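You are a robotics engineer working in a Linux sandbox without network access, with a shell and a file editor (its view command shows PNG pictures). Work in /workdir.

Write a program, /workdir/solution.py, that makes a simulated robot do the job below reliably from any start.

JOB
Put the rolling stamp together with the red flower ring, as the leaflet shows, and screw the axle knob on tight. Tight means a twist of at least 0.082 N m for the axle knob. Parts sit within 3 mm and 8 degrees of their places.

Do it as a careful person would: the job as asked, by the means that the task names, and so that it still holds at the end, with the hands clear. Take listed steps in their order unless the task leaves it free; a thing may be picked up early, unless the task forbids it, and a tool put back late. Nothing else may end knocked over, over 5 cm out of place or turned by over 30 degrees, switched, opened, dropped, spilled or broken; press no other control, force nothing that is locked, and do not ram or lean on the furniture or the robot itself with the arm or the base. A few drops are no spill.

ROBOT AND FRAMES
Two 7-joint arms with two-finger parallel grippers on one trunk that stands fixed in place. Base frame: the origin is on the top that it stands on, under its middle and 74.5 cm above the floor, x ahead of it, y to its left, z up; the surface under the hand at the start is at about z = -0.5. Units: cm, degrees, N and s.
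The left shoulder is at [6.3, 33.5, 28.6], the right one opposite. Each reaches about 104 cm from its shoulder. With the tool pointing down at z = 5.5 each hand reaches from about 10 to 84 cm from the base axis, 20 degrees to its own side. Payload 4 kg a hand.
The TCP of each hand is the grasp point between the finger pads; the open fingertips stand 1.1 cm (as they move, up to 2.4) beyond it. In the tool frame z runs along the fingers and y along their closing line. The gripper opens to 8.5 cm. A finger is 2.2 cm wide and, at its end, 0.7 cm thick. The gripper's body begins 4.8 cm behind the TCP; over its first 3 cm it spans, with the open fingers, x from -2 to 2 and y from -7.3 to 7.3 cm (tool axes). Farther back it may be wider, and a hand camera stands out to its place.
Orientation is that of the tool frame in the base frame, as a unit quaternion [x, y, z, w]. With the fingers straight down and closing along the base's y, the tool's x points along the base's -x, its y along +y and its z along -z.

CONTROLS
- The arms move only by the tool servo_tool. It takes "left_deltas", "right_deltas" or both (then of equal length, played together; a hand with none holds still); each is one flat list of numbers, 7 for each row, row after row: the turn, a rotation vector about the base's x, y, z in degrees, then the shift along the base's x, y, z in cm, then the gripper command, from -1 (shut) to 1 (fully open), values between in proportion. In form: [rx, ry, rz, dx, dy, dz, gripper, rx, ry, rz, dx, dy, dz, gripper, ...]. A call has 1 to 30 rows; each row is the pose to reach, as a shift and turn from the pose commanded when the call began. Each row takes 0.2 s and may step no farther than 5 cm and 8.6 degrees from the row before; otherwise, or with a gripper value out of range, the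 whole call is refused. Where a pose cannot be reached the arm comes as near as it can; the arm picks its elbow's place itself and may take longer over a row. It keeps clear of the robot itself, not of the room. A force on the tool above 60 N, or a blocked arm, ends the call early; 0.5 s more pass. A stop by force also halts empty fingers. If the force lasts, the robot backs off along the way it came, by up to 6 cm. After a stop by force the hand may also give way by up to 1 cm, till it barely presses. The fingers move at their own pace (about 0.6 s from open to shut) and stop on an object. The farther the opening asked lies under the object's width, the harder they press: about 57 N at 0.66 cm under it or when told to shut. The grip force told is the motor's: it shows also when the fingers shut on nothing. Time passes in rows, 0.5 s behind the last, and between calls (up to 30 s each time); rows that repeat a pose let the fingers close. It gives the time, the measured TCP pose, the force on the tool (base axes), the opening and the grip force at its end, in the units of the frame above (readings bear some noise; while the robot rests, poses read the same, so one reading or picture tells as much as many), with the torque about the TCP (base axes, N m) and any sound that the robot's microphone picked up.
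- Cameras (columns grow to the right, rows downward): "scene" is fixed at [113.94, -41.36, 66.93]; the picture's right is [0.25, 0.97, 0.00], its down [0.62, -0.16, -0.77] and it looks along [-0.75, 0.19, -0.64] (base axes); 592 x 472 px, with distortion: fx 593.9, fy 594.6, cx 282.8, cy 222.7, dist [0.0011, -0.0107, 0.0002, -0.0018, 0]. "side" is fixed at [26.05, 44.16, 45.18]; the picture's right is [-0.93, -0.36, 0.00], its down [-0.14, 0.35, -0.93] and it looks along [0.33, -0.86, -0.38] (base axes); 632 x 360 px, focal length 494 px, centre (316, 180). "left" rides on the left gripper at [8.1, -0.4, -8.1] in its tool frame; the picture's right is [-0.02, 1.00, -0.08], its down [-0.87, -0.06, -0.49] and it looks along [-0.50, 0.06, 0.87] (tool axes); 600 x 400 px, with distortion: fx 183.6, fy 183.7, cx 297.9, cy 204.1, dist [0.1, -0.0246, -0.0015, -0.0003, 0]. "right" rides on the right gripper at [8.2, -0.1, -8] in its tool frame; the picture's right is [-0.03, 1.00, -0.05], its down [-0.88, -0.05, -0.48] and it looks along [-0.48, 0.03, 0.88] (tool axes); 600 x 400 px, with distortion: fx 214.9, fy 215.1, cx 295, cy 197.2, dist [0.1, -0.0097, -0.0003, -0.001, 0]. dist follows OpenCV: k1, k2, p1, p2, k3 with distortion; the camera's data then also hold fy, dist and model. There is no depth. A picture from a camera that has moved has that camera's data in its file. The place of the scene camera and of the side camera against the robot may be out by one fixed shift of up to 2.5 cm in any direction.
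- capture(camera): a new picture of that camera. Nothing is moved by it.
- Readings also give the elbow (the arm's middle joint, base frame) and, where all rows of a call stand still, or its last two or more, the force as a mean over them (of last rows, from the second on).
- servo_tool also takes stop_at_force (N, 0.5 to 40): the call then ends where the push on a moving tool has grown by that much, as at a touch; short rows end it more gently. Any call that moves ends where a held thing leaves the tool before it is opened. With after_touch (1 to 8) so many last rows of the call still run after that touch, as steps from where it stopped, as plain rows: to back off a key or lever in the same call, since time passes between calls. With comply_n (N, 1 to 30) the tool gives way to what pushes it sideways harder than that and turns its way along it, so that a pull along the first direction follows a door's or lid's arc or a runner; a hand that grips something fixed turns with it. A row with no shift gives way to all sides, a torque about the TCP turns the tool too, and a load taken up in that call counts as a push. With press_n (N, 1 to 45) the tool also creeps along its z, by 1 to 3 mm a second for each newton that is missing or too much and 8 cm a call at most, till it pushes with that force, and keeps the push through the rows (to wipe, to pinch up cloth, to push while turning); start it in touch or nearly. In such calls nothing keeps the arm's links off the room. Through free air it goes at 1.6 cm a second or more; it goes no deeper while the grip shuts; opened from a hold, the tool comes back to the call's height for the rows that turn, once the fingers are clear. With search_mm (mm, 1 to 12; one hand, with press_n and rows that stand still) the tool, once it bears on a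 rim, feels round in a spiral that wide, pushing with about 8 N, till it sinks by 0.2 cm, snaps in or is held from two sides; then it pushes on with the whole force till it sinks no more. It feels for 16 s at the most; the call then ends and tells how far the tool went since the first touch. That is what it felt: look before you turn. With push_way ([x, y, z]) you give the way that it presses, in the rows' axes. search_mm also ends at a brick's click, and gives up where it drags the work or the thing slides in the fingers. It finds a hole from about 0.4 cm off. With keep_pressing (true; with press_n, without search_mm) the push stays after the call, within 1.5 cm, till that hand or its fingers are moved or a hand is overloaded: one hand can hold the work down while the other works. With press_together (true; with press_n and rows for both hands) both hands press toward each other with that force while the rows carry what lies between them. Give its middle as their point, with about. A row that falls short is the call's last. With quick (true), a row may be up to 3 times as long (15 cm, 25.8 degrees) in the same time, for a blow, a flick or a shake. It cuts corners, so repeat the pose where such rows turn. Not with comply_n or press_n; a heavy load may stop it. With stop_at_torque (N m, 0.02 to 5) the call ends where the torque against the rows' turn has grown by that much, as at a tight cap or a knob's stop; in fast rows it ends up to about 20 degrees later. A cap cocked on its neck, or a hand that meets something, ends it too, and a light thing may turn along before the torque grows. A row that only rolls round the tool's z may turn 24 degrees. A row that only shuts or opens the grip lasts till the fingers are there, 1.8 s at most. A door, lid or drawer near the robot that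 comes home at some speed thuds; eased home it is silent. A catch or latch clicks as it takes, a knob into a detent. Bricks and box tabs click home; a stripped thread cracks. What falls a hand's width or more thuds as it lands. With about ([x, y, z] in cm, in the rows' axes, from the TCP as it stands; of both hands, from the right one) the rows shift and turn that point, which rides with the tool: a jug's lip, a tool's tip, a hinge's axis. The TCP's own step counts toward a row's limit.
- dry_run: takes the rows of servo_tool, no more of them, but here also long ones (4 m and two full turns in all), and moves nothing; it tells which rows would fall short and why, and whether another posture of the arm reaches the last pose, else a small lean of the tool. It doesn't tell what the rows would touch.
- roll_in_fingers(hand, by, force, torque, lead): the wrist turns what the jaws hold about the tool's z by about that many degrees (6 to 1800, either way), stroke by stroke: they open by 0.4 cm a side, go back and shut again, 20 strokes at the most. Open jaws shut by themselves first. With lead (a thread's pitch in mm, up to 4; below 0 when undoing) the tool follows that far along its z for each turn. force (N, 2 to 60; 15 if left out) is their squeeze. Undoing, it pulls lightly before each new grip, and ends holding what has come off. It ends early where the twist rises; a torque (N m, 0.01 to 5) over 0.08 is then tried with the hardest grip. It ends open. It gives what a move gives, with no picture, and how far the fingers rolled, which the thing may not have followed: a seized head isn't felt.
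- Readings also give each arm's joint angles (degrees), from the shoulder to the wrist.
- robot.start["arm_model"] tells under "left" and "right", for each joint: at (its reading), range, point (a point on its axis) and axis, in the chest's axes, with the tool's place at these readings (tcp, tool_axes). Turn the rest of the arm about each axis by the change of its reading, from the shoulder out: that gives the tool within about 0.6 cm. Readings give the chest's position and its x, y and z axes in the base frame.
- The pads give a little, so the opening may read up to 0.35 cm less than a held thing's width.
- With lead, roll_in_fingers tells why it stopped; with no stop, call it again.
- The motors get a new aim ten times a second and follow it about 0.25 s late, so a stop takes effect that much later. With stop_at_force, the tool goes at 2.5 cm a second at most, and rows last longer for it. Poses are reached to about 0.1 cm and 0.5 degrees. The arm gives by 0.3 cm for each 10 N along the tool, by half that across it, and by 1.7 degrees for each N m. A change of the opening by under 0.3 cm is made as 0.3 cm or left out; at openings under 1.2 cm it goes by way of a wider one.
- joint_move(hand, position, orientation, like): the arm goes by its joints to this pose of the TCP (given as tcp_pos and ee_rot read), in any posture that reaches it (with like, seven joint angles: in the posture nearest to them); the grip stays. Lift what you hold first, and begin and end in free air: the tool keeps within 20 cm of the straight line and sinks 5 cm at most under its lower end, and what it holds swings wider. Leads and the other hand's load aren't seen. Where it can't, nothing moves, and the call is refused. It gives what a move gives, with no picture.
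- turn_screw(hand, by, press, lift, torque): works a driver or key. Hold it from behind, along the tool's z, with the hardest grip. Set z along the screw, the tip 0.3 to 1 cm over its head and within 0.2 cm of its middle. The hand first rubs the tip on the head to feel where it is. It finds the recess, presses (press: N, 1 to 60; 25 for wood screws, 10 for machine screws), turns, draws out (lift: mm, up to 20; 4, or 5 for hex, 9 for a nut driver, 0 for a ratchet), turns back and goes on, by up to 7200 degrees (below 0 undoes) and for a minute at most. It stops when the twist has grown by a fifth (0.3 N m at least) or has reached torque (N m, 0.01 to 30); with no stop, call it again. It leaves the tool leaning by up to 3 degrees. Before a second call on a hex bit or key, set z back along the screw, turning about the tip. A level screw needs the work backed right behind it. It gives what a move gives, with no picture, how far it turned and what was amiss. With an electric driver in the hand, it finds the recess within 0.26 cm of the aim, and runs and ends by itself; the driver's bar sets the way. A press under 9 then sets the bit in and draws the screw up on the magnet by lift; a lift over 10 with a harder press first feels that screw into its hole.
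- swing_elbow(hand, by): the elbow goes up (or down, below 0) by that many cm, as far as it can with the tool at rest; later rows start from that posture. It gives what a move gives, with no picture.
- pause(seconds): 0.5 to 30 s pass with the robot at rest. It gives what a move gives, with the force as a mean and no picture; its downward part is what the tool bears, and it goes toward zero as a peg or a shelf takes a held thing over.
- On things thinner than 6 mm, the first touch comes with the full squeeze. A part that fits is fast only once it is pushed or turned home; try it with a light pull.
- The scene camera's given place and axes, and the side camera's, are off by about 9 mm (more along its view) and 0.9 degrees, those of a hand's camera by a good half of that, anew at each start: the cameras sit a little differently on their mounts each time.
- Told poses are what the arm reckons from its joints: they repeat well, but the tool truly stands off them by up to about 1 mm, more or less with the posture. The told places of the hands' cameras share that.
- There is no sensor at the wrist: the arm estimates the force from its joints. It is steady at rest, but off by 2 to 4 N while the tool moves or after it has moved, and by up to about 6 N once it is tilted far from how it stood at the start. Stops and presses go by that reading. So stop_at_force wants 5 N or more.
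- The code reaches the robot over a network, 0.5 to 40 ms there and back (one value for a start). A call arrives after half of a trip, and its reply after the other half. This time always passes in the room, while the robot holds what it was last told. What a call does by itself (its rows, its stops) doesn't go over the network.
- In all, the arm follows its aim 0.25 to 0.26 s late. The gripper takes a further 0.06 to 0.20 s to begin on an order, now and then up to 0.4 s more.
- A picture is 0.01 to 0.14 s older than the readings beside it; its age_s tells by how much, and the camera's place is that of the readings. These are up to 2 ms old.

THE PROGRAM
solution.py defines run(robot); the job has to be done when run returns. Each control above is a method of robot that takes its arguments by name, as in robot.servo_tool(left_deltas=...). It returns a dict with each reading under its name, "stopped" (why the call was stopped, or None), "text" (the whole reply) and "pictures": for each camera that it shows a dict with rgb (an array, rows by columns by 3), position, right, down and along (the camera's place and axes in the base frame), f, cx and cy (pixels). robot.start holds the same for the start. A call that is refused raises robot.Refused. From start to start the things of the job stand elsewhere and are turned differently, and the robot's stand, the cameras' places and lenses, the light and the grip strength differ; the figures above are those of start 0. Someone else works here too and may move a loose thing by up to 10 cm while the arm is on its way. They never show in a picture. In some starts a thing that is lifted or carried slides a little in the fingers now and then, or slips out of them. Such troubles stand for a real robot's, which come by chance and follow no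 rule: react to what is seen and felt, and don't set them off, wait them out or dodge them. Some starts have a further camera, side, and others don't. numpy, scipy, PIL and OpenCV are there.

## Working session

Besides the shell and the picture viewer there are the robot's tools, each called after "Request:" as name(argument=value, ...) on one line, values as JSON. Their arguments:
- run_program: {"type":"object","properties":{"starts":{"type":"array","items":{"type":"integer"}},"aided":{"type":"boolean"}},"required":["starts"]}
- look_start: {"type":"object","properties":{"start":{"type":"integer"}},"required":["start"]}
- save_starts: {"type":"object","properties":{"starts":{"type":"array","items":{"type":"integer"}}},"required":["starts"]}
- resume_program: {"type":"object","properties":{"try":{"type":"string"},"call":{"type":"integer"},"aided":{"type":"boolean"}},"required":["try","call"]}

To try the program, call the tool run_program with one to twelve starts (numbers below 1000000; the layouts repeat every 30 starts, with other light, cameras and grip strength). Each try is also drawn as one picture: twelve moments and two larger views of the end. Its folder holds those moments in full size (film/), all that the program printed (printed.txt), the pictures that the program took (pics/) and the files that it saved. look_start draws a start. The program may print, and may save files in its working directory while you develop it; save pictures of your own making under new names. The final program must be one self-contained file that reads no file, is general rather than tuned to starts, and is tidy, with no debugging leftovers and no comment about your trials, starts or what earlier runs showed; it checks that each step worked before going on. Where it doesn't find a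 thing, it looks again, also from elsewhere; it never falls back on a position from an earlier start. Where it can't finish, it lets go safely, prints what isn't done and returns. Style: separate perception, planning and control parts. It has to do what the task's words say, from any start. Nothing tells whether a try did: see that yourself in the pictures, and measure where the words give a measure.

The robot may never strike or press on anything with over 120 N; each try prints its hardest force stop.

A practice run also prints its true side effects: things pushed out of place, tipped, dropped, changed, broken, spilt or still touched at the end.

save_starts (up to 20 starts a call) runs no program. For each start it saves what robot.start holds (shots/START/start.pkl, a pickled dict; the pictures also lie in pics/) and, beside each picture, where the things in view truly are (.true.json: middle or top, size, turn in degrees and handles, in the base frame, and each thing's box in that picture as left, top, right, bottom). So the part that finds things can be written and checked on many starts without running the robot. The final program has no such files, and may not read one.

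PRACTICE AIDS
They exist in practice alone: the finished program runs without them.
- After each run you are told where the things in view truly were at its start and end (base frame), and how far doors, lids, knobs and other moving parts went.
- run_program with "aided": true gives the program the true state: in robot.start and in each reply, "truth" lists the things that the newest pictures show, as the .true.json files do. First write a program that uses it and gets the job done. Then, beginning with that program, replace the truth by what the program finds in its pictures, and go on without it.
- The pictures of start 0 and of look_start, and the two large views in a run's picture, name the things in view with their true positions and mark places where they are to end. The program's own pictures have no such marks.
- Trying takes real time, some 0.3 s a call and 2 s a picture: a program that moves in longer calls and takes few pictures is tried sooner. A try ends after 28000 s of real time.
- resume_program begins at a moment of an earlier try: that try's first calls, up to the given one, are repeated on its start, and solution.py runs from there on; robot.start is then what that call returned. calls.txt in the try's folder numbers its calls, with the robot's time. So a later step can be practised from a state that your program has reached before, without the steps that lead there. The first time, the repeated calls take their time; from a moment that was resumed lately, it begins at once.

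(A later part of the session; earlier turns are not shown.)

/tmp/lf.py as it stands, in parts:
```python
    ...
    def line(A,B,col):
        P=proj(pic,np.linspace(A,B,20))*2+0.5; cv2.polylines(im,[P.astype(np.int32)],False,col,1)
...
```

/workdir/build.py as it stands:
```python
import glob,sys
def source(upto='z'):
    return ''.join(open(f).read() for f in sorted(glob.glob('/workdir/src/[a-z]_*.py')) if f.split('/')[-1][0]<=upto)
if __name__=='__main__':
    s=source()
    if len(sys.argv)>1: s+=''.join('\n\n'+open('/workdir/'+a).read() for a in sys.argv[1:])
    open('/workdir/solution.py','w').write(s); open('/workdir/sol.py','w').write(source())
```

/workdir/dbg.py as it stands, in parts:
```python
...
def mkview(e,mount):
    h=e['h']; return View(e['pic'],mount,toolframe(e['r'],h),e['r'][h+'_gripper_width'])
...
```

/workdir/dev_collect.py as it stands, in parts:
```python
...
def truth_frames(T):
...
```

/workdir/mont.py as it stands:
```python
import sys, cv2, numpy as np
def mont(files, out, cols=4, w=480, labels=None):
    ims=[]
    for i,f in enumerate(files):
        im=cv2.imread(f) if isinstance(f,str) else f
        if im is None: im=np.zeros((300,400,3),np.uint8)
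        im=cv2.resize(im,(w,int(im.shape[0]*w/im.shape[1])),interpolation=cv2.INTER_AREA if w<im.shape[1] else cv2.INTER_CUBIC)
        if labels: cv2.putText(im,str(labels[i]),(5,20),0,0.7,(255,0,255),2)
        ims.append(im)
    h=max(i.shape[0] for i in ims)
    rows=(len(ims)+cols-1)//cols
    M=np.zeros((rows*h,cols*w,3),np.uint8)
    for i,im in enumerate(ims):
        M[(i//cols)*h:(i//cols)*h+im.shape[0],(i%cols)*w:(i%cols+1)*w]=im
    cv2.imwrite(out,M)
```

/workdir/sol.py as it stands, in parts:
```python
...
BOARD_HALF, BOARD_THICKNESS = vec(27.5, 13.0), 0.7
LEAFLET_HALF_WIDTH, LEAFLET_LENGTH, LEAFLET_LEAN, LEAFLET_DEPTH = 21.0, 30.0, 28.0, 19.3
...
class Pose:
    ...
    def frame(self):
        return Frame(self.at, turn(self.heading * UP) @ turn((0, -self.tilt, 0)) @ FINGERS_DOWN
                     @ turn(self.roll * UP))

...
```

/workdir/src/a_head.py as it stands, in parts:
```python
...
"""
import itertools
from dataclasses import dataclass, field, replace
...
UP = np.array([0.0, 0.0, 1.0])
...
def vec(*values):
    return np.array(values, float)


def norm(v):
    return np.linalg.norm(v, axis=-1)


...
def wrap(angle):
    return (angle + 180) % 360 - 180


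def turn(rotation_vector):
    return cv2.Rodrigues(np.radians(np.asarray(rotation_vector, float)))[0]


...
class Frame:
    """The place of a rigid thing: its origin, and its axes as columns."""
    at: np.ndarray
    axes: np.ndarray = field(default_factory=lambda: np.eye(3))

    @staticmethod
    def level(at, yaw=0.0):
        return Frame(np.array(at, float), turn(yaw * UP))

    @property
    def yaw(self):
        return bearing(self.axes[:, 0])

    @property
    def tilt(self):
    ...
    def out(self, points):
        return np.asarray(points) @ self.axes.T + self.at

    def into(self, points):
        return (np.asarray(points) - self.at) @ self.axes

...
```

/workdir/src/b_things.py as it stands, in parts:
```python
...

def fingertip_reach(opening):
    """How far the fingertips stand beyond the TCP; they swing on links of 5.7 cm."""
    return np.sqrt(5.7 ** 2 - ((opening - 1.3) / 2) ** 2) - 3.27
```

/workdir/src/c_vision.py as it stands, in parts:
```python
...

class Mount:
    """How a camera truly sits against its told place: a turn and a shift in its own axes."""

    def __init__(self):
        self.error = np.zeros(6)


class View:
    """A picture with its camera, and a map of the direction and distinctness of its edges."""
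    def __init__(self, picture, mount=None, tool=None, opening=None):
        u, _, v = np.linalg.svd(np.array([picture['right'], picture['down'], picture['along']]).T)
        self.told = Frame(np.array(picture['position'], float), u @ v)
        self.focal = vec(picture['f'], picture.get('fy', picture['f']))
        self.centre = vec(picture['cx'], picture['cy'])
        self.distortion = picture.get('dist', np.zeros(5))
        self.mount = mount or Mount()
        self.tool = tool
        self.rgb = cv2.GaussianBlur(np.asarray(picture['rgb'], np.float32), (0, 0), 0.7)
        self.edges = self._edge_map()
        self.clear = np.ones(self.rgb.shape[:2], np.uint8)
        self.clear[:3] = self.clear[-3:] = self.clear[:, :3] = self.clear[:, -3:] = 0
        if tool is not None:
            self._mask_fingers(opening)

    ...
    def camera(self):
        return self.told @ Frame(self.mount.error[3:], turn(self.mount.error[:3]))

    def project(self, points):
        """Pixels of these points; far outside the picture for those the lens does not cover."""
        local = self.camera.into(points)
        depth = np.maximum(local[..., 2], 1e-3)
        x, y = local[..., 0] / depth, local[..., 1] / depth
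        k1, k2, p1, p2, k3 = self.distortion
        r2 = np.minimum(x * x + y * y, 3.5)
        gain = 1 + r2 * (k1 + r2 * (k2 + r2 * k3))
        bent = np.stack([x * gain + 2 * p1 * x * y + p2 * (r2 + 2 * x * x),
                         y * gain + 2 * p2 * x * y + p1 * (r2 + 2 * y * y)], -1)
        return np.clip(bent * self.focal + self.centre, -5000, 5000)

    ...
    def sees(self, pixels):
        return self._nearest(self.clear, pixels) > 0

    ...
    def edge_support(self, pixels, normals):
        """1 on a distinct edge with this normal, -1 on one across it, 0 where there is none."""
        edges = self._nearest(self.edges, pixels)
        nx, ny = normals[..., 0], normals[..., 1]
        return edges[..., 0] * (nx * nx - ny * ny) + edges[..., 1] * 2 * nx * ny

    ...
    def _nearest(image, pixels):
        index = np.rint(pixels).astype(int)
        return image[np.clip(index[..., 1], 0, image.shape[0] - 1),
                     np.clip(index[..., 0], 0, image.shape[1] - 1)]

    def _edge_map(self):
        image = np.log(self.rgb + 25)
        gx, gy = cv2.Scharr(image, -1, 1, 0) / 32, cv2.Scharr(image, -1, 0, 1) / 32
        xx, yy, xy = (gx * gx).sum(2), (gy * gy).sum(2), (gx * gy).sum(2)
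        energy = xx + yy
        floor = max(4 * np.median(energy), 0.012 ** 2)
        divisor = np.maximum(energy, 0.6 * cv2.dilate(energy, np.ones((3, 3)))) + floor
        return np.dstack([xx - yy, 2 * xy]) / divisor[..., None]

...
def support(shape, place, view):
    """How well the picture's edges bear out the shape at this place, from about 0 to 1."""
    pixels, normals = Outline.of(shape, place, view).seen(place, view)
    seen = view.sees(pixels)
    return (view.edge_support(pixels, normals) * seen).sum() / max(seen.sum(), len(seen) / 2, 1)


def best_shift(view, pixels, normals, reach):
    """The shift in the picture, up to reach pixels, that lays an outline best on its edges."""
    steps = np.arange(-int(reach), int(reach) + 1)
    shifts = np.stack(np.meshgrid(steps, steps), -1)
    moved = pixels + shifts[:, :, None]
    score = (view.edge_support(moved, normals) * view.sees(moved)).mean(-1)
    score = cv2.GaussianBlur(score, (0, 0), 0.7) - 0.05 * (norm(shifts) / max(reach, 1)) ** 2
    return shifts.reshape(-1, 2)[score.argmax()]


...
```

View /workdir/v/a.png

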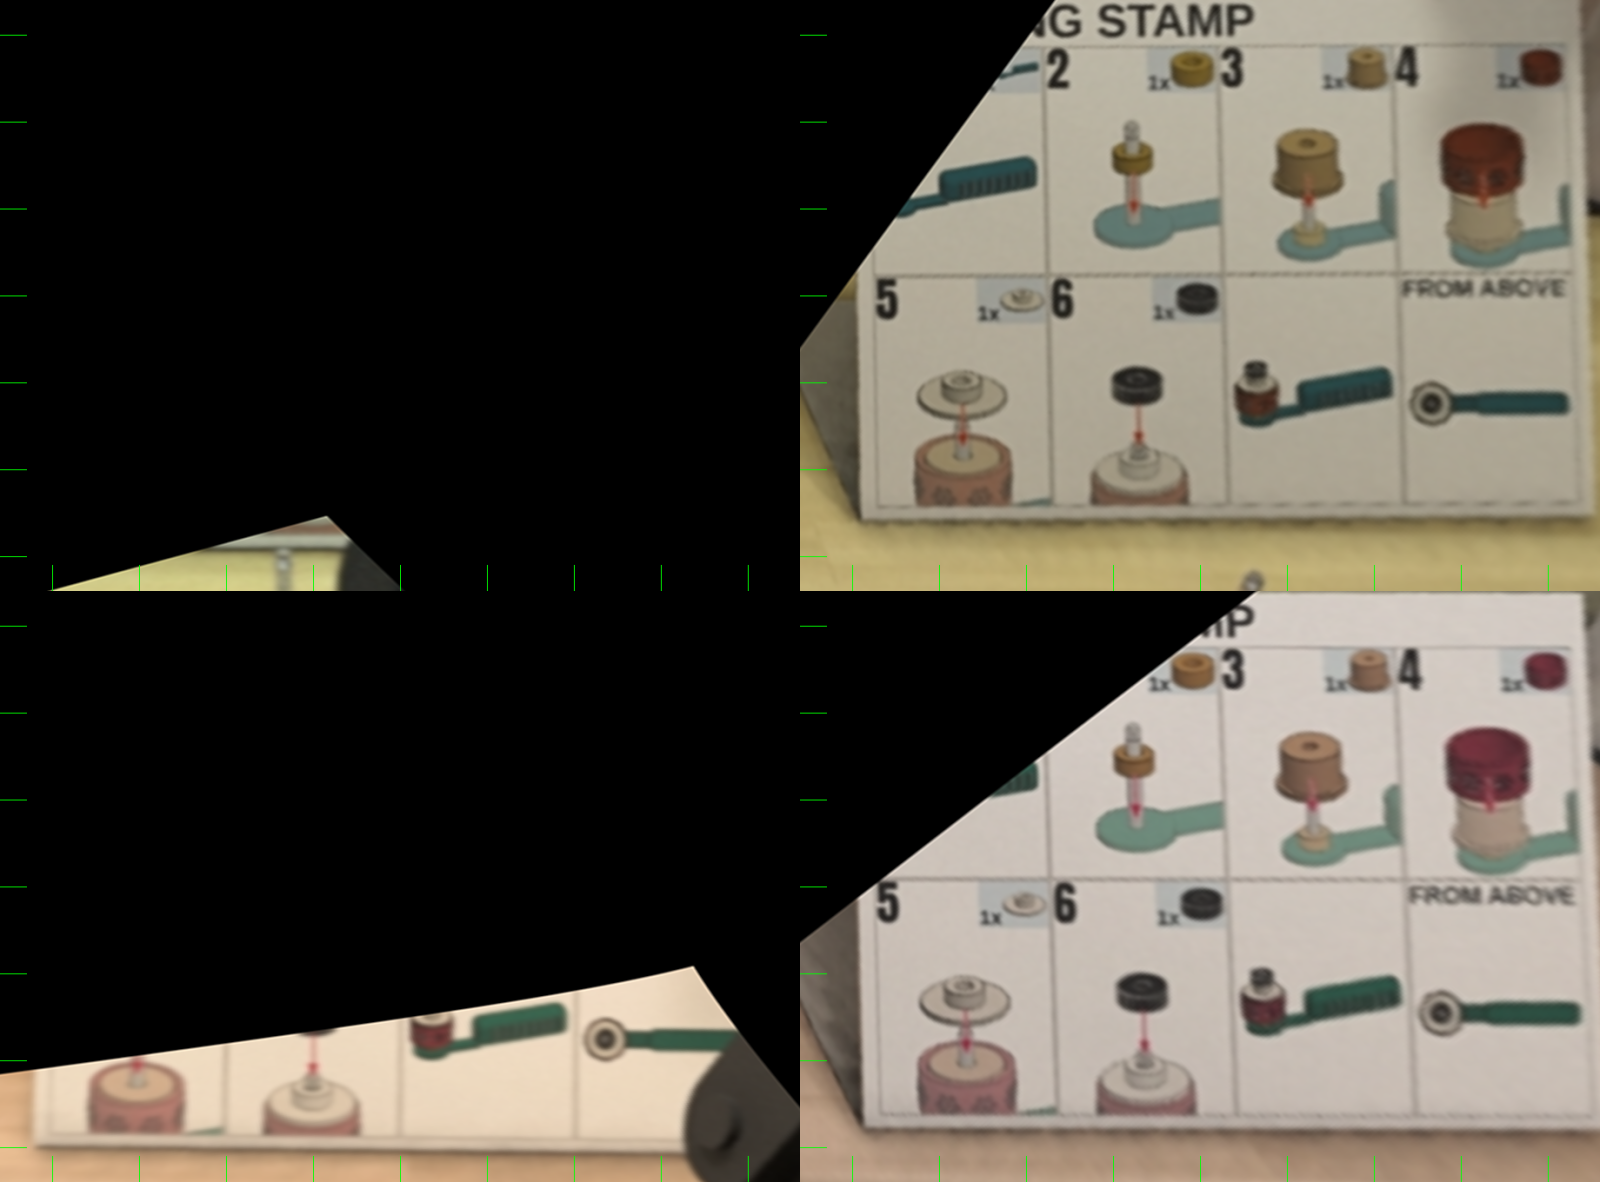

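View /workdir/v/b.png

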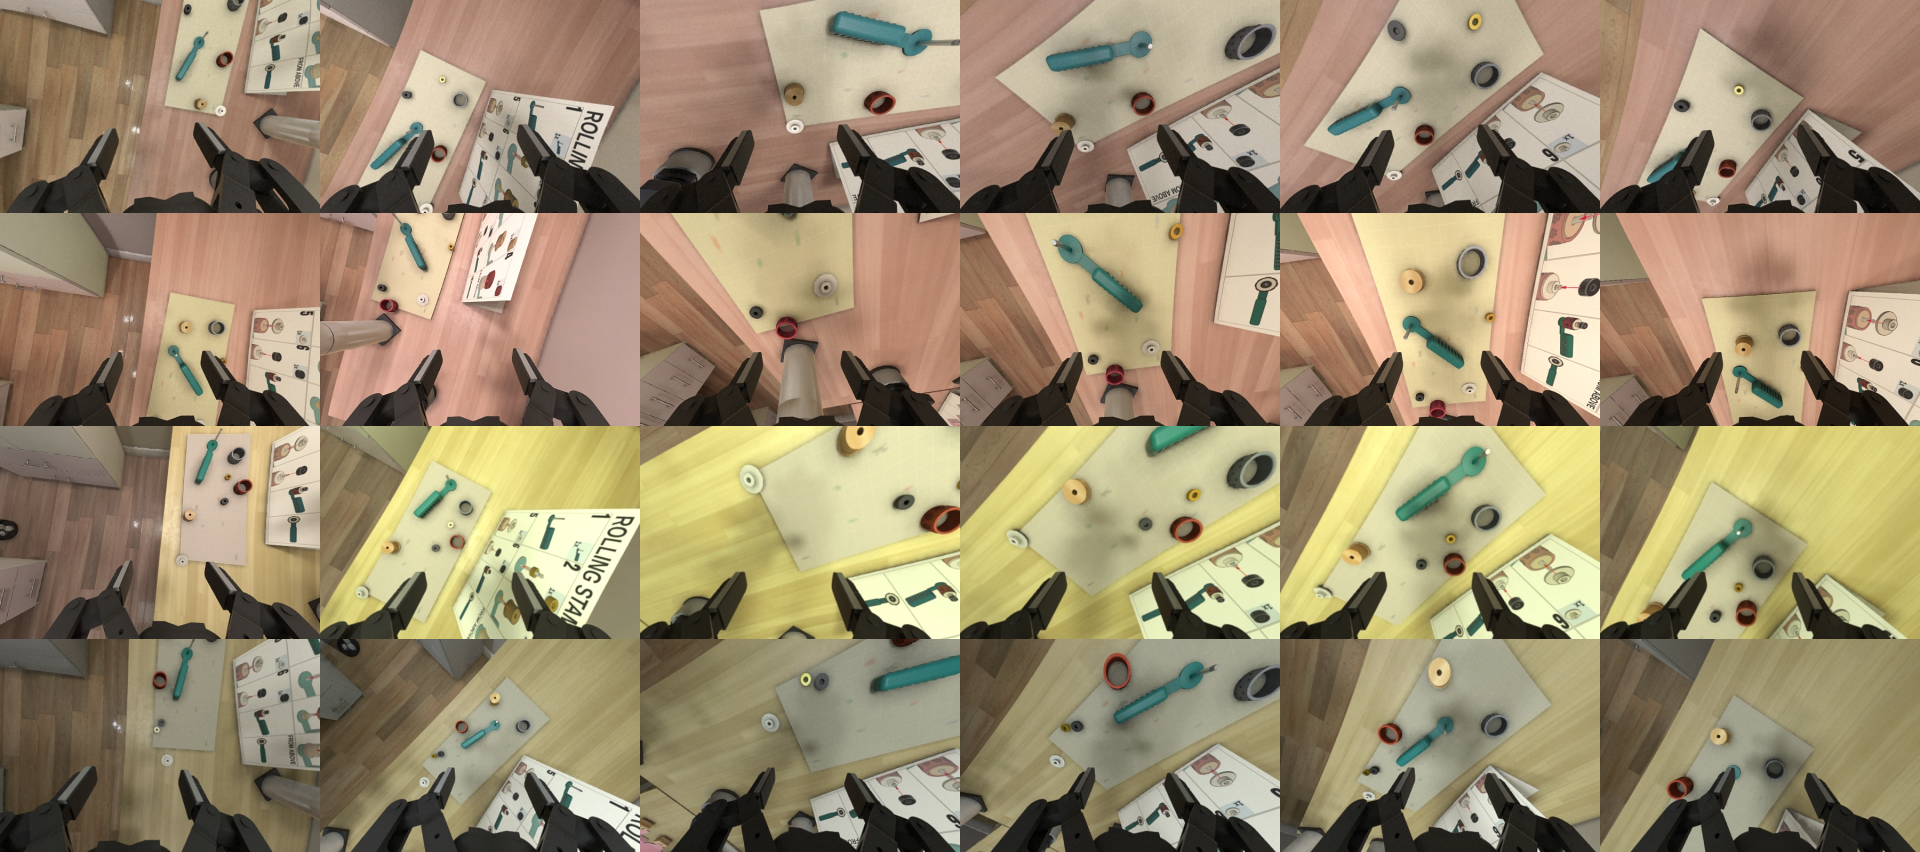

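```bash
cd /workdir && cat > src/d_search.py <<'E'


# ======================================================================================
# Perception: finding things on the table
# ======================================================================================

class Plan:
    """A level grid on which pictures are laid out to search them for a figure."""

    def __init__(self, frame, half, cell):
        self.frame, self.cell = frame, cell
        x, y = np.meshgrid(*(np.arange(-h, h + cell / 2, cell) for h in half))
        self.points = frame.out(np.stack([x, y, 0 * x], -1))

    def edges(self, view, height):
        """A view's edge map as it lies on the plane at this height, and where the view sees it."""
        pixels = view.project(self.points + height * UP).astype(np.float32)
        c, s = np.moveaxis(cv2.remap(view.edges, pixels, None, cv2.INTER_LINEAR), -1, 0)
        angle = np.arctan2(s, c) / 2
        normal = np.stack([np.cos(angle), np.sin(angle)], -1)
        gy, gx = ((change * normal).sum(-1) for change in np.gradient(pixels, axis=(0, 1)))
        seen = view.sees(pixels).astype(np.float32)
        strength = seen * np.hypot(c, s) / (gx * gx + gy * gy + 1e-9)
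        return strength * (gx * gx - gy * gy), strength * 2 * gx * gy, seen

    def match(self, edges, points, normals):
        """For a figure set on each grid point: the summed support, and how many points are seen."""
        cells = np.rint(points / self.cell).astype(int)
        reach = abs(cells).max()
        nx, ny = normals.T
        sums = []
        for layer, weights in zip(edges, (nx * nx - ny * ny, 2 * nx * ny, np.ones(len(nx)))):
            kernel = np.zeros((2 * reach + 1,) * 2, np.float32)
            np.add.at(kernel, tuple((cells + reach).T[::-1]), weights)
            sums.append(cv2.filter2D(layer, -1, kernel, borderType=cv2.BORDER_CONSTANT))
        return sums[0] + sums[1], sums[2]

    def pool(self, matches, count, tolerances):
        """The mean support over several views, each allowed to be off by its tolerance."""
        total = seen = 0
        for (summed, visible), tolerance in zip(matches, tolerances):
            window = np.ones((2 * int(tolerance / self.cell) + 1,) * 2)
            total, seen = total + 0.8 * cv2.dilate(summed, window) + 0.2 * summed, seen + visible
        return total / (seen + 0.5 * count)


def segments(*ends, step=1.0):
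    """Points and tangents along straight lines, each given by its two ends."""
    lines = [np.linspace(a, b, int(norm(vec(*b) - a) / step) + 1) for a, b in ends]
    tangents = [np.broadcast_to((line[-1] - line[0]) / norm(line[-1] - line[0]), line.shape) for line in lines]
    return np.concatenate(lines), np.concatenate(tangents)


def board_outline(step):
    corners = [(*(BOARD_HALF * signs), 0) for signs in ((1, 1), (-1, 1), (-1, -1), (1, -1))]
    return segments(*zip(corners, corners[1:] + corners[:1]), step=step)


def leaflet_outline(step):
    """The leaflet's edges and ruled lines; its frame lies in the middle of its front foot."""
    def on_face(x, up):
        return x, up * np.sin(np.radians(LEAFLET_LEAN)), up * np.cos(np.radians(LEAFLET_LEAN))

    half = LEAFLET_HALF_WIDTH
    return segments(*[(on_face(-half, up), on_face(half, up)) for up in (0.3, 14.2, 27.3, LEAFLET_LENGTH)],
                    *[(on_face(x, 1), on_face(x, 27)) for x in (-half, -10, 0, 10, half)], step=step)


def best_place(outline, guess, views, spans, steps):
    """Try level places on a grid of x, y and yaw about a guess; the best one and its mean support."""
    points, tangents = outline
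    xs, ys, yaws = (np.arange(-span, span + step / 2, step) for span, step in zip(spans, steps))
    origins = guess.out([(x, y, 0) for x in xs for y in ys])
    best = -np.inf, guess
    for yaw in yaws + guess.yaw:
        axes, total, count = turn(yaw * UP), 0, len(points) / 2
        for view in views:
            pixels, normals = view.normals(origins[:, None] + points @ axes.T, tangents @ axes.T)
            seen = view.sees(pixels)
            total, count = total + (view.edge_support(pixels, normals) * seen).sum(1), count + seen.sum(1)
        score = total / count
        if score.max() > best[0]:
            best = score.max(), Frame(origins[score.argmax()], axes)
    return best[::-1]


def find_board(views):
    """The board's top (its x axis pointing back to the robot), and the support for it."""
    plan = Plan(Frame.level((50, 0, 0)), (65, 100), 0.5)
    edges = [plan.edges(view.softened(1.5), 0) for view in views]
    points, tangents = board_outline(0.5)
    best = -np.inf, None
    for yaw in np.arange(90, 270, 2.0):
        axes = turn(yaw * UP)
        figure = (points @ axes.T)[:, :2], (np.cross(UP, tangents) @ axes.T)[:, :2]
        score = plan.pool([plan.match(layer, *figure) for layer in edges], len(points),
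                          [view.doubt for view in views])
        if score.max() > best[0]:
            best = score.max(), Frame(plan.points.reshape(-1, 3)[score.argmax()], axes)
    return best[::-1]


def find_leaflet(board, views):
    """The leaflet, which stands at one of the board's long sides, and the support for it."""
    soft = [view.softened(3.0) for view in views]
    guesses = [board @ Frame.level((0, 21 * side, -BOARD_THICKNESS), 90 - 90 * side) for side in (1, -1)]
    rough, _ = max((best_place(leaflet_outline(4.0), guess, soft, (24, 9, 27), (1.5, 1.5, 3))
                    for guess in guesses), key=lambda found: found[1])
    return best_place(leaflet_outline(1.5), rough, [view.softened(1.5) for view in views],
                      (2, 2, 4), (0.5, 0.5, 1))
E
python - <<'E'
s=open('/workdir/src/c_vision.py').read()
s=s.replace("""        self.tool = tool
""","""        self.tool = tool
        self.doubt = 2.5 if tool is None else 0.6   # how far off, in cm, it may place a thing
""")
s=s.replace("""    def project(self, points):""","""    def softened(self, pixels):
        \"\"\"The same view with its edges spread, for a coarse search.\"\"\"
        view = copy.copy(self)
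        view.edges = cv2.GaussianBlur(self.edges, (0, 0), pixels)
        return view

    def project(self, points):""")
open('/workdir/src/c_vision.py','w').write(s)
s=open('/workdir/src/a_head.py').read().replace("import itertools","import copy\nimport itertools")
open('/workdir/src/a_head.py','w').write(s)
E
python build.py dev_collect.py; cat >> dbg.py <<'E'
import glob
def logs(pat='01[345]_*'):
    for f in sorted(glob.glob(f'/workdir/runs/{pat}/log.pkl')):
        L=pickle.load(open(f,'rb'))
        if any(e['tag']=='survey' for e in L): yield f.split('/')[-2],L
E
cat > /tmp/t5.py <<'E'
import sys,time,glob; sys.path.insert(0,'/workdir')
from dbg import *
for d,L in logs():
    F=truth_frames(L[-1]['truth'])
    V=[mkview(e,Mount()) for e in L if e['tag']=='overview']+[View(e['pic']) for e in L if e['tag']=='scene']
    t0=time.time(); b,s=find_board(V); t1=time.time(); l,sl=find_leaflet(b,V); B=F['project board']; Lf=F['rolling stamp leaflet']
    print(d,'board',B.into(b.at).round(1),round(wrap(b.yaw-B.yaw)),round(float(s),2),'leaf',Lf.into(l.at).round(1),round(wrap(l.yaw-Lf.yaw)),round(sl,2),round(t1-t0,1),round(time.time()-t1,1),B.into(Lf.at).round(0)[:2])
E
python /tmp/t5.py
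```

```text
013_start0 board [ 0.2 -0.3 -0.2] 0 0.32 leaf [-1.   0.4 -0.2] 0 0.2 2.8 0.5 [-5. 19.]
013_start3 board [ 0.9 -0.3  0.1] -1 0.31 leaf [  7.9 -10.2   0.1] -5 0.2 2.8 0.5 [-5. 22.]
014_start31 board [ 0.   0.  -0.6] 0 0.3 leaf [ 0.   0.8 -0.6] 0 0.2 2.8 0.5 [-0. 18.]
014_start34 board [ 0.3  0.8 -0.1] 1 0.27 leaf [-19.1 -36.4  -0.1] 179 0.24 2.8 0.5 [-2. 20.]
014_start35 board [  6.9 -31.9  -0.2] 3 0.27 leaf [-10.  -35.8  -0.2] 0 0.11 2.7 0.5 [-1. 22.]
014_start36 board [-0.4 -0.2 -0.2] -1 0.3 leaf [-13.7  -1.3  -0.2] -2 0.16 2.8 0.5 [16. 18.]
014_start37 board [ 0.2 -0.4 -0.3] 1 0.34 leaf [-0.2  0.3 -0.3] 0 0.2 2.8 0.5 [ 3. 24.]
014_start38 board [ 0.6 30.6 -0.2] -8 0.23 leaf [ 4.8 -2.9 -0.2] 175 0.15 2.8 0.5 [-7. 19.]
014_start39 board [ 0.8  0.1 -0.4] 0 0.31 leaf [ 18.9 -29.9  -0.4] -179 0.17 2.8 0.5 [ 4. 17.]
014_start40 board [54.6  1.8  0. ] 0 0.23 leaf [ 48.  -45.2   0. ] -158 0.11 2.8 0.5 [ 1. 21.]
014_start41 board [-0.3 -0.5 -0.5] 0 0.24 leaf [-0.   0.3 -0.5] 0 0.2 2.8 0.5 [ 7. 23.]
014_start42 board [ 0.1 -0.7 -0.6] 0 0.27 leaf [ 0.3  0.5 -0.6] 2 0.16 2.8 0.5 [ 6. 22.]
014_start43 board [ 0.  -0.6 -0.5] 1 0.3 leaf [ 0.3 -0.1 -0.5] 2 0.26 2.8 0.5 [ 1. 25.]
015_start44 board [-0.3 -0.2 -0.1] -1 0.26 leaf [-24.8 -33.3  -0.1] 172 0.15 2.9 0.5 [12. 24.]
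015_start45 board [ 0.9 -0.4 -0.7] 0 0.24 leaf [ 1.  -0.4 -0.7] -1 0.16 2.9 0.6 [ 2. 18.]
015_start46 board [ 0.7 -0.2 -0.4] 0 0.3 leaf [ 0.8 -0.4 -0.4] 0 0.24 2.9 0.6 [-3. 21.]
015_start48 board [ 0.2 -0.  -0.6] -1 0.27 leaf [  1.2 -32.   -0.6] 177 0.15 2.9 0.5 [-5. 19.]
015_start49 board [ 0.1  0.3 -0.1] 0 0.32 leaf [-25.1 -38.6  -0.1] -169 0.17 2.9 0.6 [ 8. 22.]
015_start50 board [ 0.6 -0.4 -0.1] -1 0.28 leaf [ 0.4 -0.2 -0.1] -1 0.22 2.9 0.5 [ 0. 18.]
015_start51 board [-0.  -0.3  0.1] -1 0.28 leaf [0.9 0.  0.1] 1 0.21 2.8 0.5 [ 2. 21.]
015_start52 board [ 0.9 -0.2  0.2] 0 0.23 leaf [-37.7 -37.2   0.2] 168 0.1 2.9 0.6 [11. 21.]
015_start53 board [-0.7 -0.4  0. ] 0 0.27 leaf [ 27.8 -38.8   0. ] -169 0.16 2.9 0.5 [-6. 21.]
015_start54 board [1.1 0.2 0.2] 0 0.29 leaf [ 1.8 -0.4  0.2] 0 0.21 2.8 0.5 [-2. 20.]
015_start55 board [-0.3 -0.4 -0.4] 0 0.28 leaf [  4.4 -45.3  -0.4] 173 0.18 2.9 0.5 [12. 21.]
```

```bash
cd /workdir && python - <<'E'
s=open('/workdir/src/c_vision.py').read()
s=s.replace('''        """The same view with its edges spread, for a coarse search."""
        view = copy.copy(self)
        view.edges = cv2.GaussianBlur(self.edges, (0, 0), pixels)
''','''        """The same view for a coarse search: its edges spread, and even grain taken out."""
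        view, edges = copy.copy(self), self._edge_map(faintest=FAINT)
        view.edges = cv2.GaussianBlur(edges, (0, 0), pixels) - cv2.GaussianBlur(edges, (0, 0), 10)
''').replace("def _edge_map(self):","def _edge_map(self, faintest=0.012):").replace("0.012 ** 2)","faintest ** 2)")
s=s.replace("class Mount:","FAINT=0.03\nclass Mount:")
open('/workdir/src/c_vision.py','w').write(s)
E
python build.py dev_collect.py; cat > /tmp/t5.py <<'E'
import sys,time,glob; sys.path.insert(0,'/workdir')
from dbg import *; import sol
sol.FAINT=float(sys.argv[1]); out=[]
for d,L in logs():
    F=truth_frames(L[-1]['truth'])
    V=[mkview(e,Mount()) for e in L if e['tag']=='overview']+[View(e['pic']) for e in L if e['tag']=='scene']
    B=F['project board']; Lf=F['rolling stamp leaflet']
    b,s=find_board(V); l,sl=find_leaflet(B,V)
    out.append(f"{d[-2:]} b {norm(B.into(b.at)[:2]):.1f}/{wrap(b.yaw-B.yaw):.0f} {s:.2f} l {norm(Lf.into(l.at)[:2]):.1f}/{wrap(l.yaw-Lf.yaw):.0f} {sl:.2f}")
print(sys.argv[1],' | '.join(out))
E
(python /tmp/t5.py 0.02 & python /tmp/t5.py 0.04; wait)
```

```text
0.04 t0 b 0.4/0 0.20 l 11.3/-1 0.10 | t3 b 0.9/-1 0.18 l 12.9/-5 0.07 | 31 b 0.0/0 0.17 l 0.6/0 0.12 | 34 b 0.8/1 0.15 l 41.3/179 0.08 | 35 b 32.5/3 0.16 l 0.7/0 0.10 | 36 b 0.4/-1 0.17 l 24.1/-3 0.05 | 37 b 0.4/1 0.20 l 1.1/1 0.09 | 38 b 52.2/90 0.14 l 0.2/-1 0.12 | 39 b 0.8/0 0.18 l 36.6/-180 0.06 | 40 b 54.6/0 0.13 l 2.5/-1 0.08 | 41 b 0.5/0 0.13 l 0.2/0 0.13 | 42 b 0.8/0 0.15 l 0.2/1 0.11 | 43 b 0.6/1 0.17 l 11.0/-2 0.10 | 44 b 33.4/-1 0.15 l 41.5/172 0.06 | 45 b 9.5/2 0.14 l 1.7/1 0.08 | 46 b 0.7/0 0.17 l 0.6/-1 0.16 | 48 b 0.2/-1 0.14 l 0.2/-1 0.15 | 49 b 0.2/0 0.20 l 1.3/0 0.13 | 50 b 0.7/-1 0.18 l 0.5/-1 0.13 | 51 b 0.3/-1 0.16 l 0.7/0 0.12 | 52 b 0.9/0 0.14 l 3.8/0 0.07 | 53 b 0.8/0 0.15 l 48.6/-171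 0.06 | 54 b 0.8/0 0.17 l 11.7/0 0.09 | 55 b 0.4/0 0.20 l 45.4/173 0.08
0.02 t0 b 0.4/0 0.20 l 11.3/-1 0.11 | t3 b 0.9/-1 0.19 l 12.9/-5 0.08 | 31 b 0.0/0 0.18 l 0.6/0 0.12 | 34 b 0.8/1 0.14 l 41.3/179 0.08 | 35 b 32.5/3 0.16 l 0.7/0 0.10 | 36 b 0.4/-1 0.18 l 23.6/-1 0.05 | 37 b 0.4/1 0.21 l 1.1/1 0.09 | 38 b 52.2/90 0.14 l 0.2/-1 0.13 | 39 b 0.8/0 0.19 l 31.1/-178 0.08 | 40 b 54.6/0 0.15 l 2.3/3 0.09 | 41 b 0.5/0 0.14 l 0.2/0 0.14 | 42 b 0.8/0 0.16 l 0.2/1 0.11 | 43 b 0.6/1 0.17 l 11.0/-2 0.11 | 44 b 33.4/-1 0.15 l 41.5/172 0.06 | 45 b 9.5/2 0.15 l 1.5/0 0.09 | 46 b 0.7/0 0.18 l 0.6/0 0.17 | 48 b 0.2/-1 0.14 l 0.2/-1 0.16 | 49 b 0.2/0 0.21 l 1.3/0 0.14 | 50 b 0.7/-1 0.18 l 0.5/-1 0.13 | 51 b 0.3/-1 0.18 l 0.7/0 0.12 | 52 b 0.9/0 0.14 l 3.8/0 0.07 | 53 b 0.8/0 0.16 l 1.1/0 0.10 | 54 b 1.1/0 0.18 l 11.7/0 0.09 | 55 b 0.4/0 0.20 l 45.4/173 0.08
```

```bash
cd /workdir && python - <<'E'
s=open('/workdir/src/c_vision.py').read()
i=s.index("    def softened"); j=s.index("    def project")
s=s[:i]+s[j:]
s=s.replace("FAINT=0.03\n","").replace("def _edge_map(self, faintest=0.012):","def _edge_map(self):").replace("faintest ** 2)","0.012 ** 2)")
s=s.replace("""        self.edges = self._edge_map()
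""","""        self.tones = np.log(self.rgb + 25)
        self.edges = self._edge_map()
""").replace("""        image = np.log(self.rgb + 25)
        gx, gy = cv2.Scharr(image, -1, 1, 0) / 32, cv2.Scharr(image, -1, 0, 1) / 32
""","""        gx, gy = cv2.Scharr(self.tones, -1, 1, 0) / 32, cv2.Scharr(self.tones, -1, 0, 1) / 32
""").replace("self._nearest(","nearest(")
i=s.index("    @staticmethod\n    def _nearest"); j=s.index("    def _edge_map")
s=s[:i]+s[j:]
s=s.replace("class Mount:",'''def nearest(image, pixels):
    index = np.rint(pixels).astype(int)
    return image[np.clip(index[..., 1], 0, image.shape[0] - 1), np.clip(index[..., 0], 0, image.shape[1] - 1)]


def blur(image, pixels):
    return cv2.GaussianBlur(image, (0, 0), pixels)


class Mount:''').replace("cv2.GaussianBlur(np.asarray(picture['rgb'], np.float32), (0, 0), 0.7)","blur(np.asarray(picture['rgb'], np.float32), 0.7)").replace("cv2.GaussianBlur(score, (0, 0), 0.7)","blur(score, 0.7)")
open('/workdir/src/c_vision.py','w').write(s)
s=open('/workdir/src/a_head.py').read().replace("import copy\n","")
open('/workdir/src/a_head.py','w').write(s)
s=open('/workdir/src/b_things.py').read().replace('''

def fingertip_reach''','''LEAFLET_PRINT = (   # dark spots on its face: cm to the right of its middle, and up from its foot
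    (-19.3, 25.8), (-9.4, 25.8), (0.6, 25.8), (10.6, 25.8), (-19.3, 12.6), (-9.4, 12.6), (-1.7, 12.7),
    (18.4, 26.0), (-15, 19.2), (-13, 19.6), (-11.5, 19.9), (-5, 20.8), (5, 20.3), (14, 21), (16, 21),
    (-16.5, 2.0), (-13.5, 2.0), (-5.1, 7.7), (1.8, 6.8), (5, 7.3), (7, 7.6), (8.7, 7.9), (11.7, 6.6),
    (15, 6.6), (17, 6.6), (18.8, 6.6))


def fingertip_reach''')
open('/workdir/src/b_things.py','w').write(s)
E
cat > src/d_search.py <<'E'


# ======================================================================================
# Perception: finding things on the table
# ======================================================================================

class Plan:
    """A level grid on which pictures are laid out to search them for a figure."""

    def __init__(self, frame, half, cell):
        self.cell = cell
        x, y = np.meshgrid(*(np.arange(-h, h + cell / 2, cell) for h in half))
        self.points = frame.out(np.stack([x, y, 0 * x], -1))

    def pixels(self, view, height=0.0):
        return view.project(self.points + height * UP).astype(np.float32)

    def steps(self, view):
        """The direction of a view's colour steps along x and y, weak ones shortened."""
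        pixels = self.pixels(view)
        seen = view.sees(pixels).astype(np.float32)
        tones = cv2.remap(view.tones, pixels, None, cv2.INTER_LINEAR)
        tones -= 0.6 * tones.mean(2, keepdims=True)
        gy, gx = np.gradient(blur(tones, 1.2), axis=(0, 1))
        gain = cv2.erode(seen, np.ones((5, 5))) / np.sqrt((gx * gx + gy * gy).sum(2) + 0.015 ** 2)
        return gx * gain[..., None], gy * gain[..., None], seen

    def edges(self, view, height):
        """A view's edge map as it lies on the plane at this height, and where the view sees it."""
        pixels = self.pixels(view, height)
        c, s = np.moveaxis(cv2.remap(view.edges, pixels, None, cv2.INTER_LINEAR), -1, 0)
        angle = np.arctan2(s, c) / 2
        normal = np.stack([np.cos(angle), np.sin(angle)], -1)
        gy, gx = ((change * normal).sum(-1) for change in np.gradient(pixels, axis=(0, 1)))
        seen = view.sees(pixels).astype(np.float32)
        strength = seen * np.hypot(c, s) / (gx * gx + gy * gy + 1e-9)
        return strength * (gx * gx - gy * gy), strength * 2 * gx * gy, seen

    def gather(self, layer, offsets, weights=1.0):
        """For each grid point, the weighted sum of the layer at these offsets from it."""
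        cells = np.rint(offsets[:, 1::-1] / self.cell).astype(int)
        reach = abs(cells).max()
        kernel = np.zeros((2 * reach + 1,) * 2, np.float32)
        np.add.at(kernel, tuple((cells + reach).T), weights)
        return cv2.filter2D(layer, -1, kernel, borderType=cv2.BORDER_CONSTANT)

    def pool(self, views, sums, counts, least):
        """The mean of a score over several views, each allowed to be a little off."""
        windows = (np.ones((2 * int(view.doubt / self.cell) + 1,) * 2) for view in views)
        total = sum(0.8 * cv2.dilate(summed, window) + 0.2 * summed for summed, window in zip(sums, windows))
        return total / (sum(counts) + least)


def segments(*ends, step=1.0):
    """Points and tangents along straight lines, each given by its two ends."""
    lines = [np.linspace(a, b, int(norm(vec(*b) - a) / step) + 1) for a, b in ends]
    tangents = [np.broadcast_to((line[-1] - line[0]) / norm(line[-1] - line[0]), line.shape) for line in lines]
    return np.concatenate(lines), np.concatenate(tangents)


def board_outline(step):
    corners = [(*(BOARD_HALF * signs), 0) for signs in ((1, 1), (-1, 1), (-1, -1), (1, -1))]
    return segments(*zip(corners, corners[1:] + corners[:1]), step=step)


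def find_board(views):
    """The board's top (its x axis pointing back to the robot), and a score for it.

    The board is the rectangle with one and the same colour step all round it.
    """
    plan = Plan(Frame.level((50, 0, 0)), (65, 100), 0.5)
    layers = [plan.steps(view) for view in views]
    points, tangents = board_outline(0.5)
    weights = 1 + abs(tangents[:, 1])
    best = -np.inf, None
    for yaw in np.arange(90, 270, 2.0):
        axes = turn(yaw * UP)
        offsets, (nx, ny, _) = points @ axes.T, (np.cross(UP, tangents) @ axes.T).T * weights
        sums = [norm(plan.gather(gx, offsets, nx) + plan.gather(gy, offsets, ny)) for gx, gy, _ in layers]
        score = plan.pool(views, sums, [plan.gather(seen, offsets, weights) for *_, seen in layers], sum(weights))
        if score.max() > best[0]:
            best = score.max(), Frame(plan.points.reshape(-1, 3)[score.argmax()], axes)
    return best[::-1]


def on_leaflet(x, up):
    """A point of the leaflet's face, in a frame in the middle of its front foot."""
    return x, up * np.sin(np.radians(LEAFLET_LEAN)), up * np.cos(np.radians(LEAFLET_LEAN))


def find_leaflet(board, views):
    """The leaflet, which stands at one of the board's long sides, and a score for it."""
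    spots = np.array([on_leaflet(*spot) for spot in LEAFLET_PRINT])
    half = LEAFLET_HALF_WIDTH
    lines, tangents = segments(
        *[(on_leaflet(-half, up), on_leaflet(half, up)) for up in (0.3, 14.2, 27.3, LEAFLET_LENGTH)],
        *[(on_leaflet(x, 1), on_leaflet(x, 27)) for x in (-half, -10, 0, 10, half)], step=3.0)
    origins = np.array([(x, y, 0) for x in np.arange(-26, 26.1, 0.75) for y in np.arange(11, 33.1, 0.75)])
    layers = []
    for view in views:
        brightness = view.tones[..., 0] + view.tones[..., 1]
        darkness = np.clip(blur(cv2.dilate(brightness, np.ones((19, 19))), 4) - blur(brightness, 3), 0, 1.2)
        soft = copy.copy(view)
        soft.edges = blur(view.edges, 2.0) - blur(view.edges, 10)
        layers.append((soft, darkness - blur(darkness, 15)))
    best = -np.inf, None
    for side, swing in itertools.product((0, 180), np.arange(-28, 28.1, 2)):
        feet = (board @ Frame.level(-BOARD_THICKNESS * UP, side)).out(origins)
        axes, score = turn((board.yaw + side + swing) * UP), 0
        for view, darkness in layers:
            pixels = view.project(feet[:, None] + spots @ axes.T)
            found = (nearest(darkness, pixels) * view.sees(pixels)).mean(1)
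            pixels, normals = view.normals(feet[:, None] + lines @ axes.T, tangents @ axes.T)
            found += (view.edge_support(pixels, normals) * view.sees(pixels)).mean(1)
            score = score + found * ((view.camera.at - feet) @ np.cross(axes[:, 0], axes @ on_leaflet(0, 1)) > 0)
        if score.max() > best[0]:
            best = score.max(), Frame(feet[score.argmax()], axes)
    return best[::-1]
E
sed -i 's/^import itertools/import copy\nimport itertools/' src/a_head.py; python build.py dev_collect.py; cat > /tmp/t5.py <<'E'
import sys,time,glob; sys.path.insert(0,'/workdir')
from dbg import *; import sol
out=[]; cv2.setNumThreads(1)
for d,L in list(logs())[int(sys.argv[1])::2]:
    F=truth_frames(L[-1]['truth'])
    V=[mkview(e,Mount()) for e in L if e['tag']=='overview']+[View(e['pic']) for e in L if e['tag']=='scene']
    B=F['project board']; Lf=F['rolling stamp leaflet']
    t0=time.time(); b,s=find_board(V); t1=time.time(); l,sl=find_leaflet(B,V)
    out.append(f"{d[-2:]} b {norm(B.into(b.at)[:2]):.1f}/{wrap(b.yaw-B.yaw):.0f} {s:.2f} l {norm(Lf.into(l.at)[:2]):.1f}/{wrap(l.yaw-Lf.yaw):.0f} {sl:.2f}")
print(round(t1-t0,1),round(time.time()-t1,1),' | '.join(out))
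E
(python /tmp/t5.py 0 & python /tmp/t5.py 1; wait)
```

```text
5.8 4.7 t3 b 0.5/-1 0.51 l 1.1/0 0.56 | 34 b 0.3/1 0.45 l 5.0/-3 0.71 | 36 b 0.4/1 0.51 l 4.0/5 0.37 | 38 b 0.4/0 0.39 l 4.0/-2 0.74 | 40 b 0.6/0 0.49 l 2.5/1 0.87 | 42 b 0.2/0 0.50 l 1.6/1 1.08 | 44 b 0.2/-1 0.47 l 0.2/-2 0.70 | 46 b 0.7/0 0.56 l 0.6/-1 1.74 | 49 b 0.5/0 0.55 l 0.8/0 1.12 | 51 b 0.3/-1 0.52 l 0.6/0 1.14 | 53 b 0.4/0 0.40 l 0.2/1 0.61 | 55 b 0.7/0 0.50 l 0.2/0 0.77
5.8 4.7 t0 b 0.1/0 0.54 l 0.5/-1 1.26 | 31 b 0.0/0 0.54 l 1.3/-1 1.18 | 35 b 0.3/-1 0.46 l 0.3/1 1.09 | 37 b 0.4/1 0.60 l 0.6/2 0.83 | 39 b 1.1/0 0.57 l 0.6/-2 0.89 | 41 b 0.5/0 0.47 l 0.4/0 0.54 | 43 b 0.6/1 0.50 l 0.1/1 1.13 | 45 b 0.9/0 0.50 l 1.4/1 1.00 | 48 b 0.7/1 0.43 l 0.7/-1 1.00 | 50 b 0.7/-1 0.58 l 1.1/0 1.29 | 52 b 0.6/0 0.42 l 1.3/0 0.67 | 54 b 0.4/0 0.45 l 0.9/1 0.94
```

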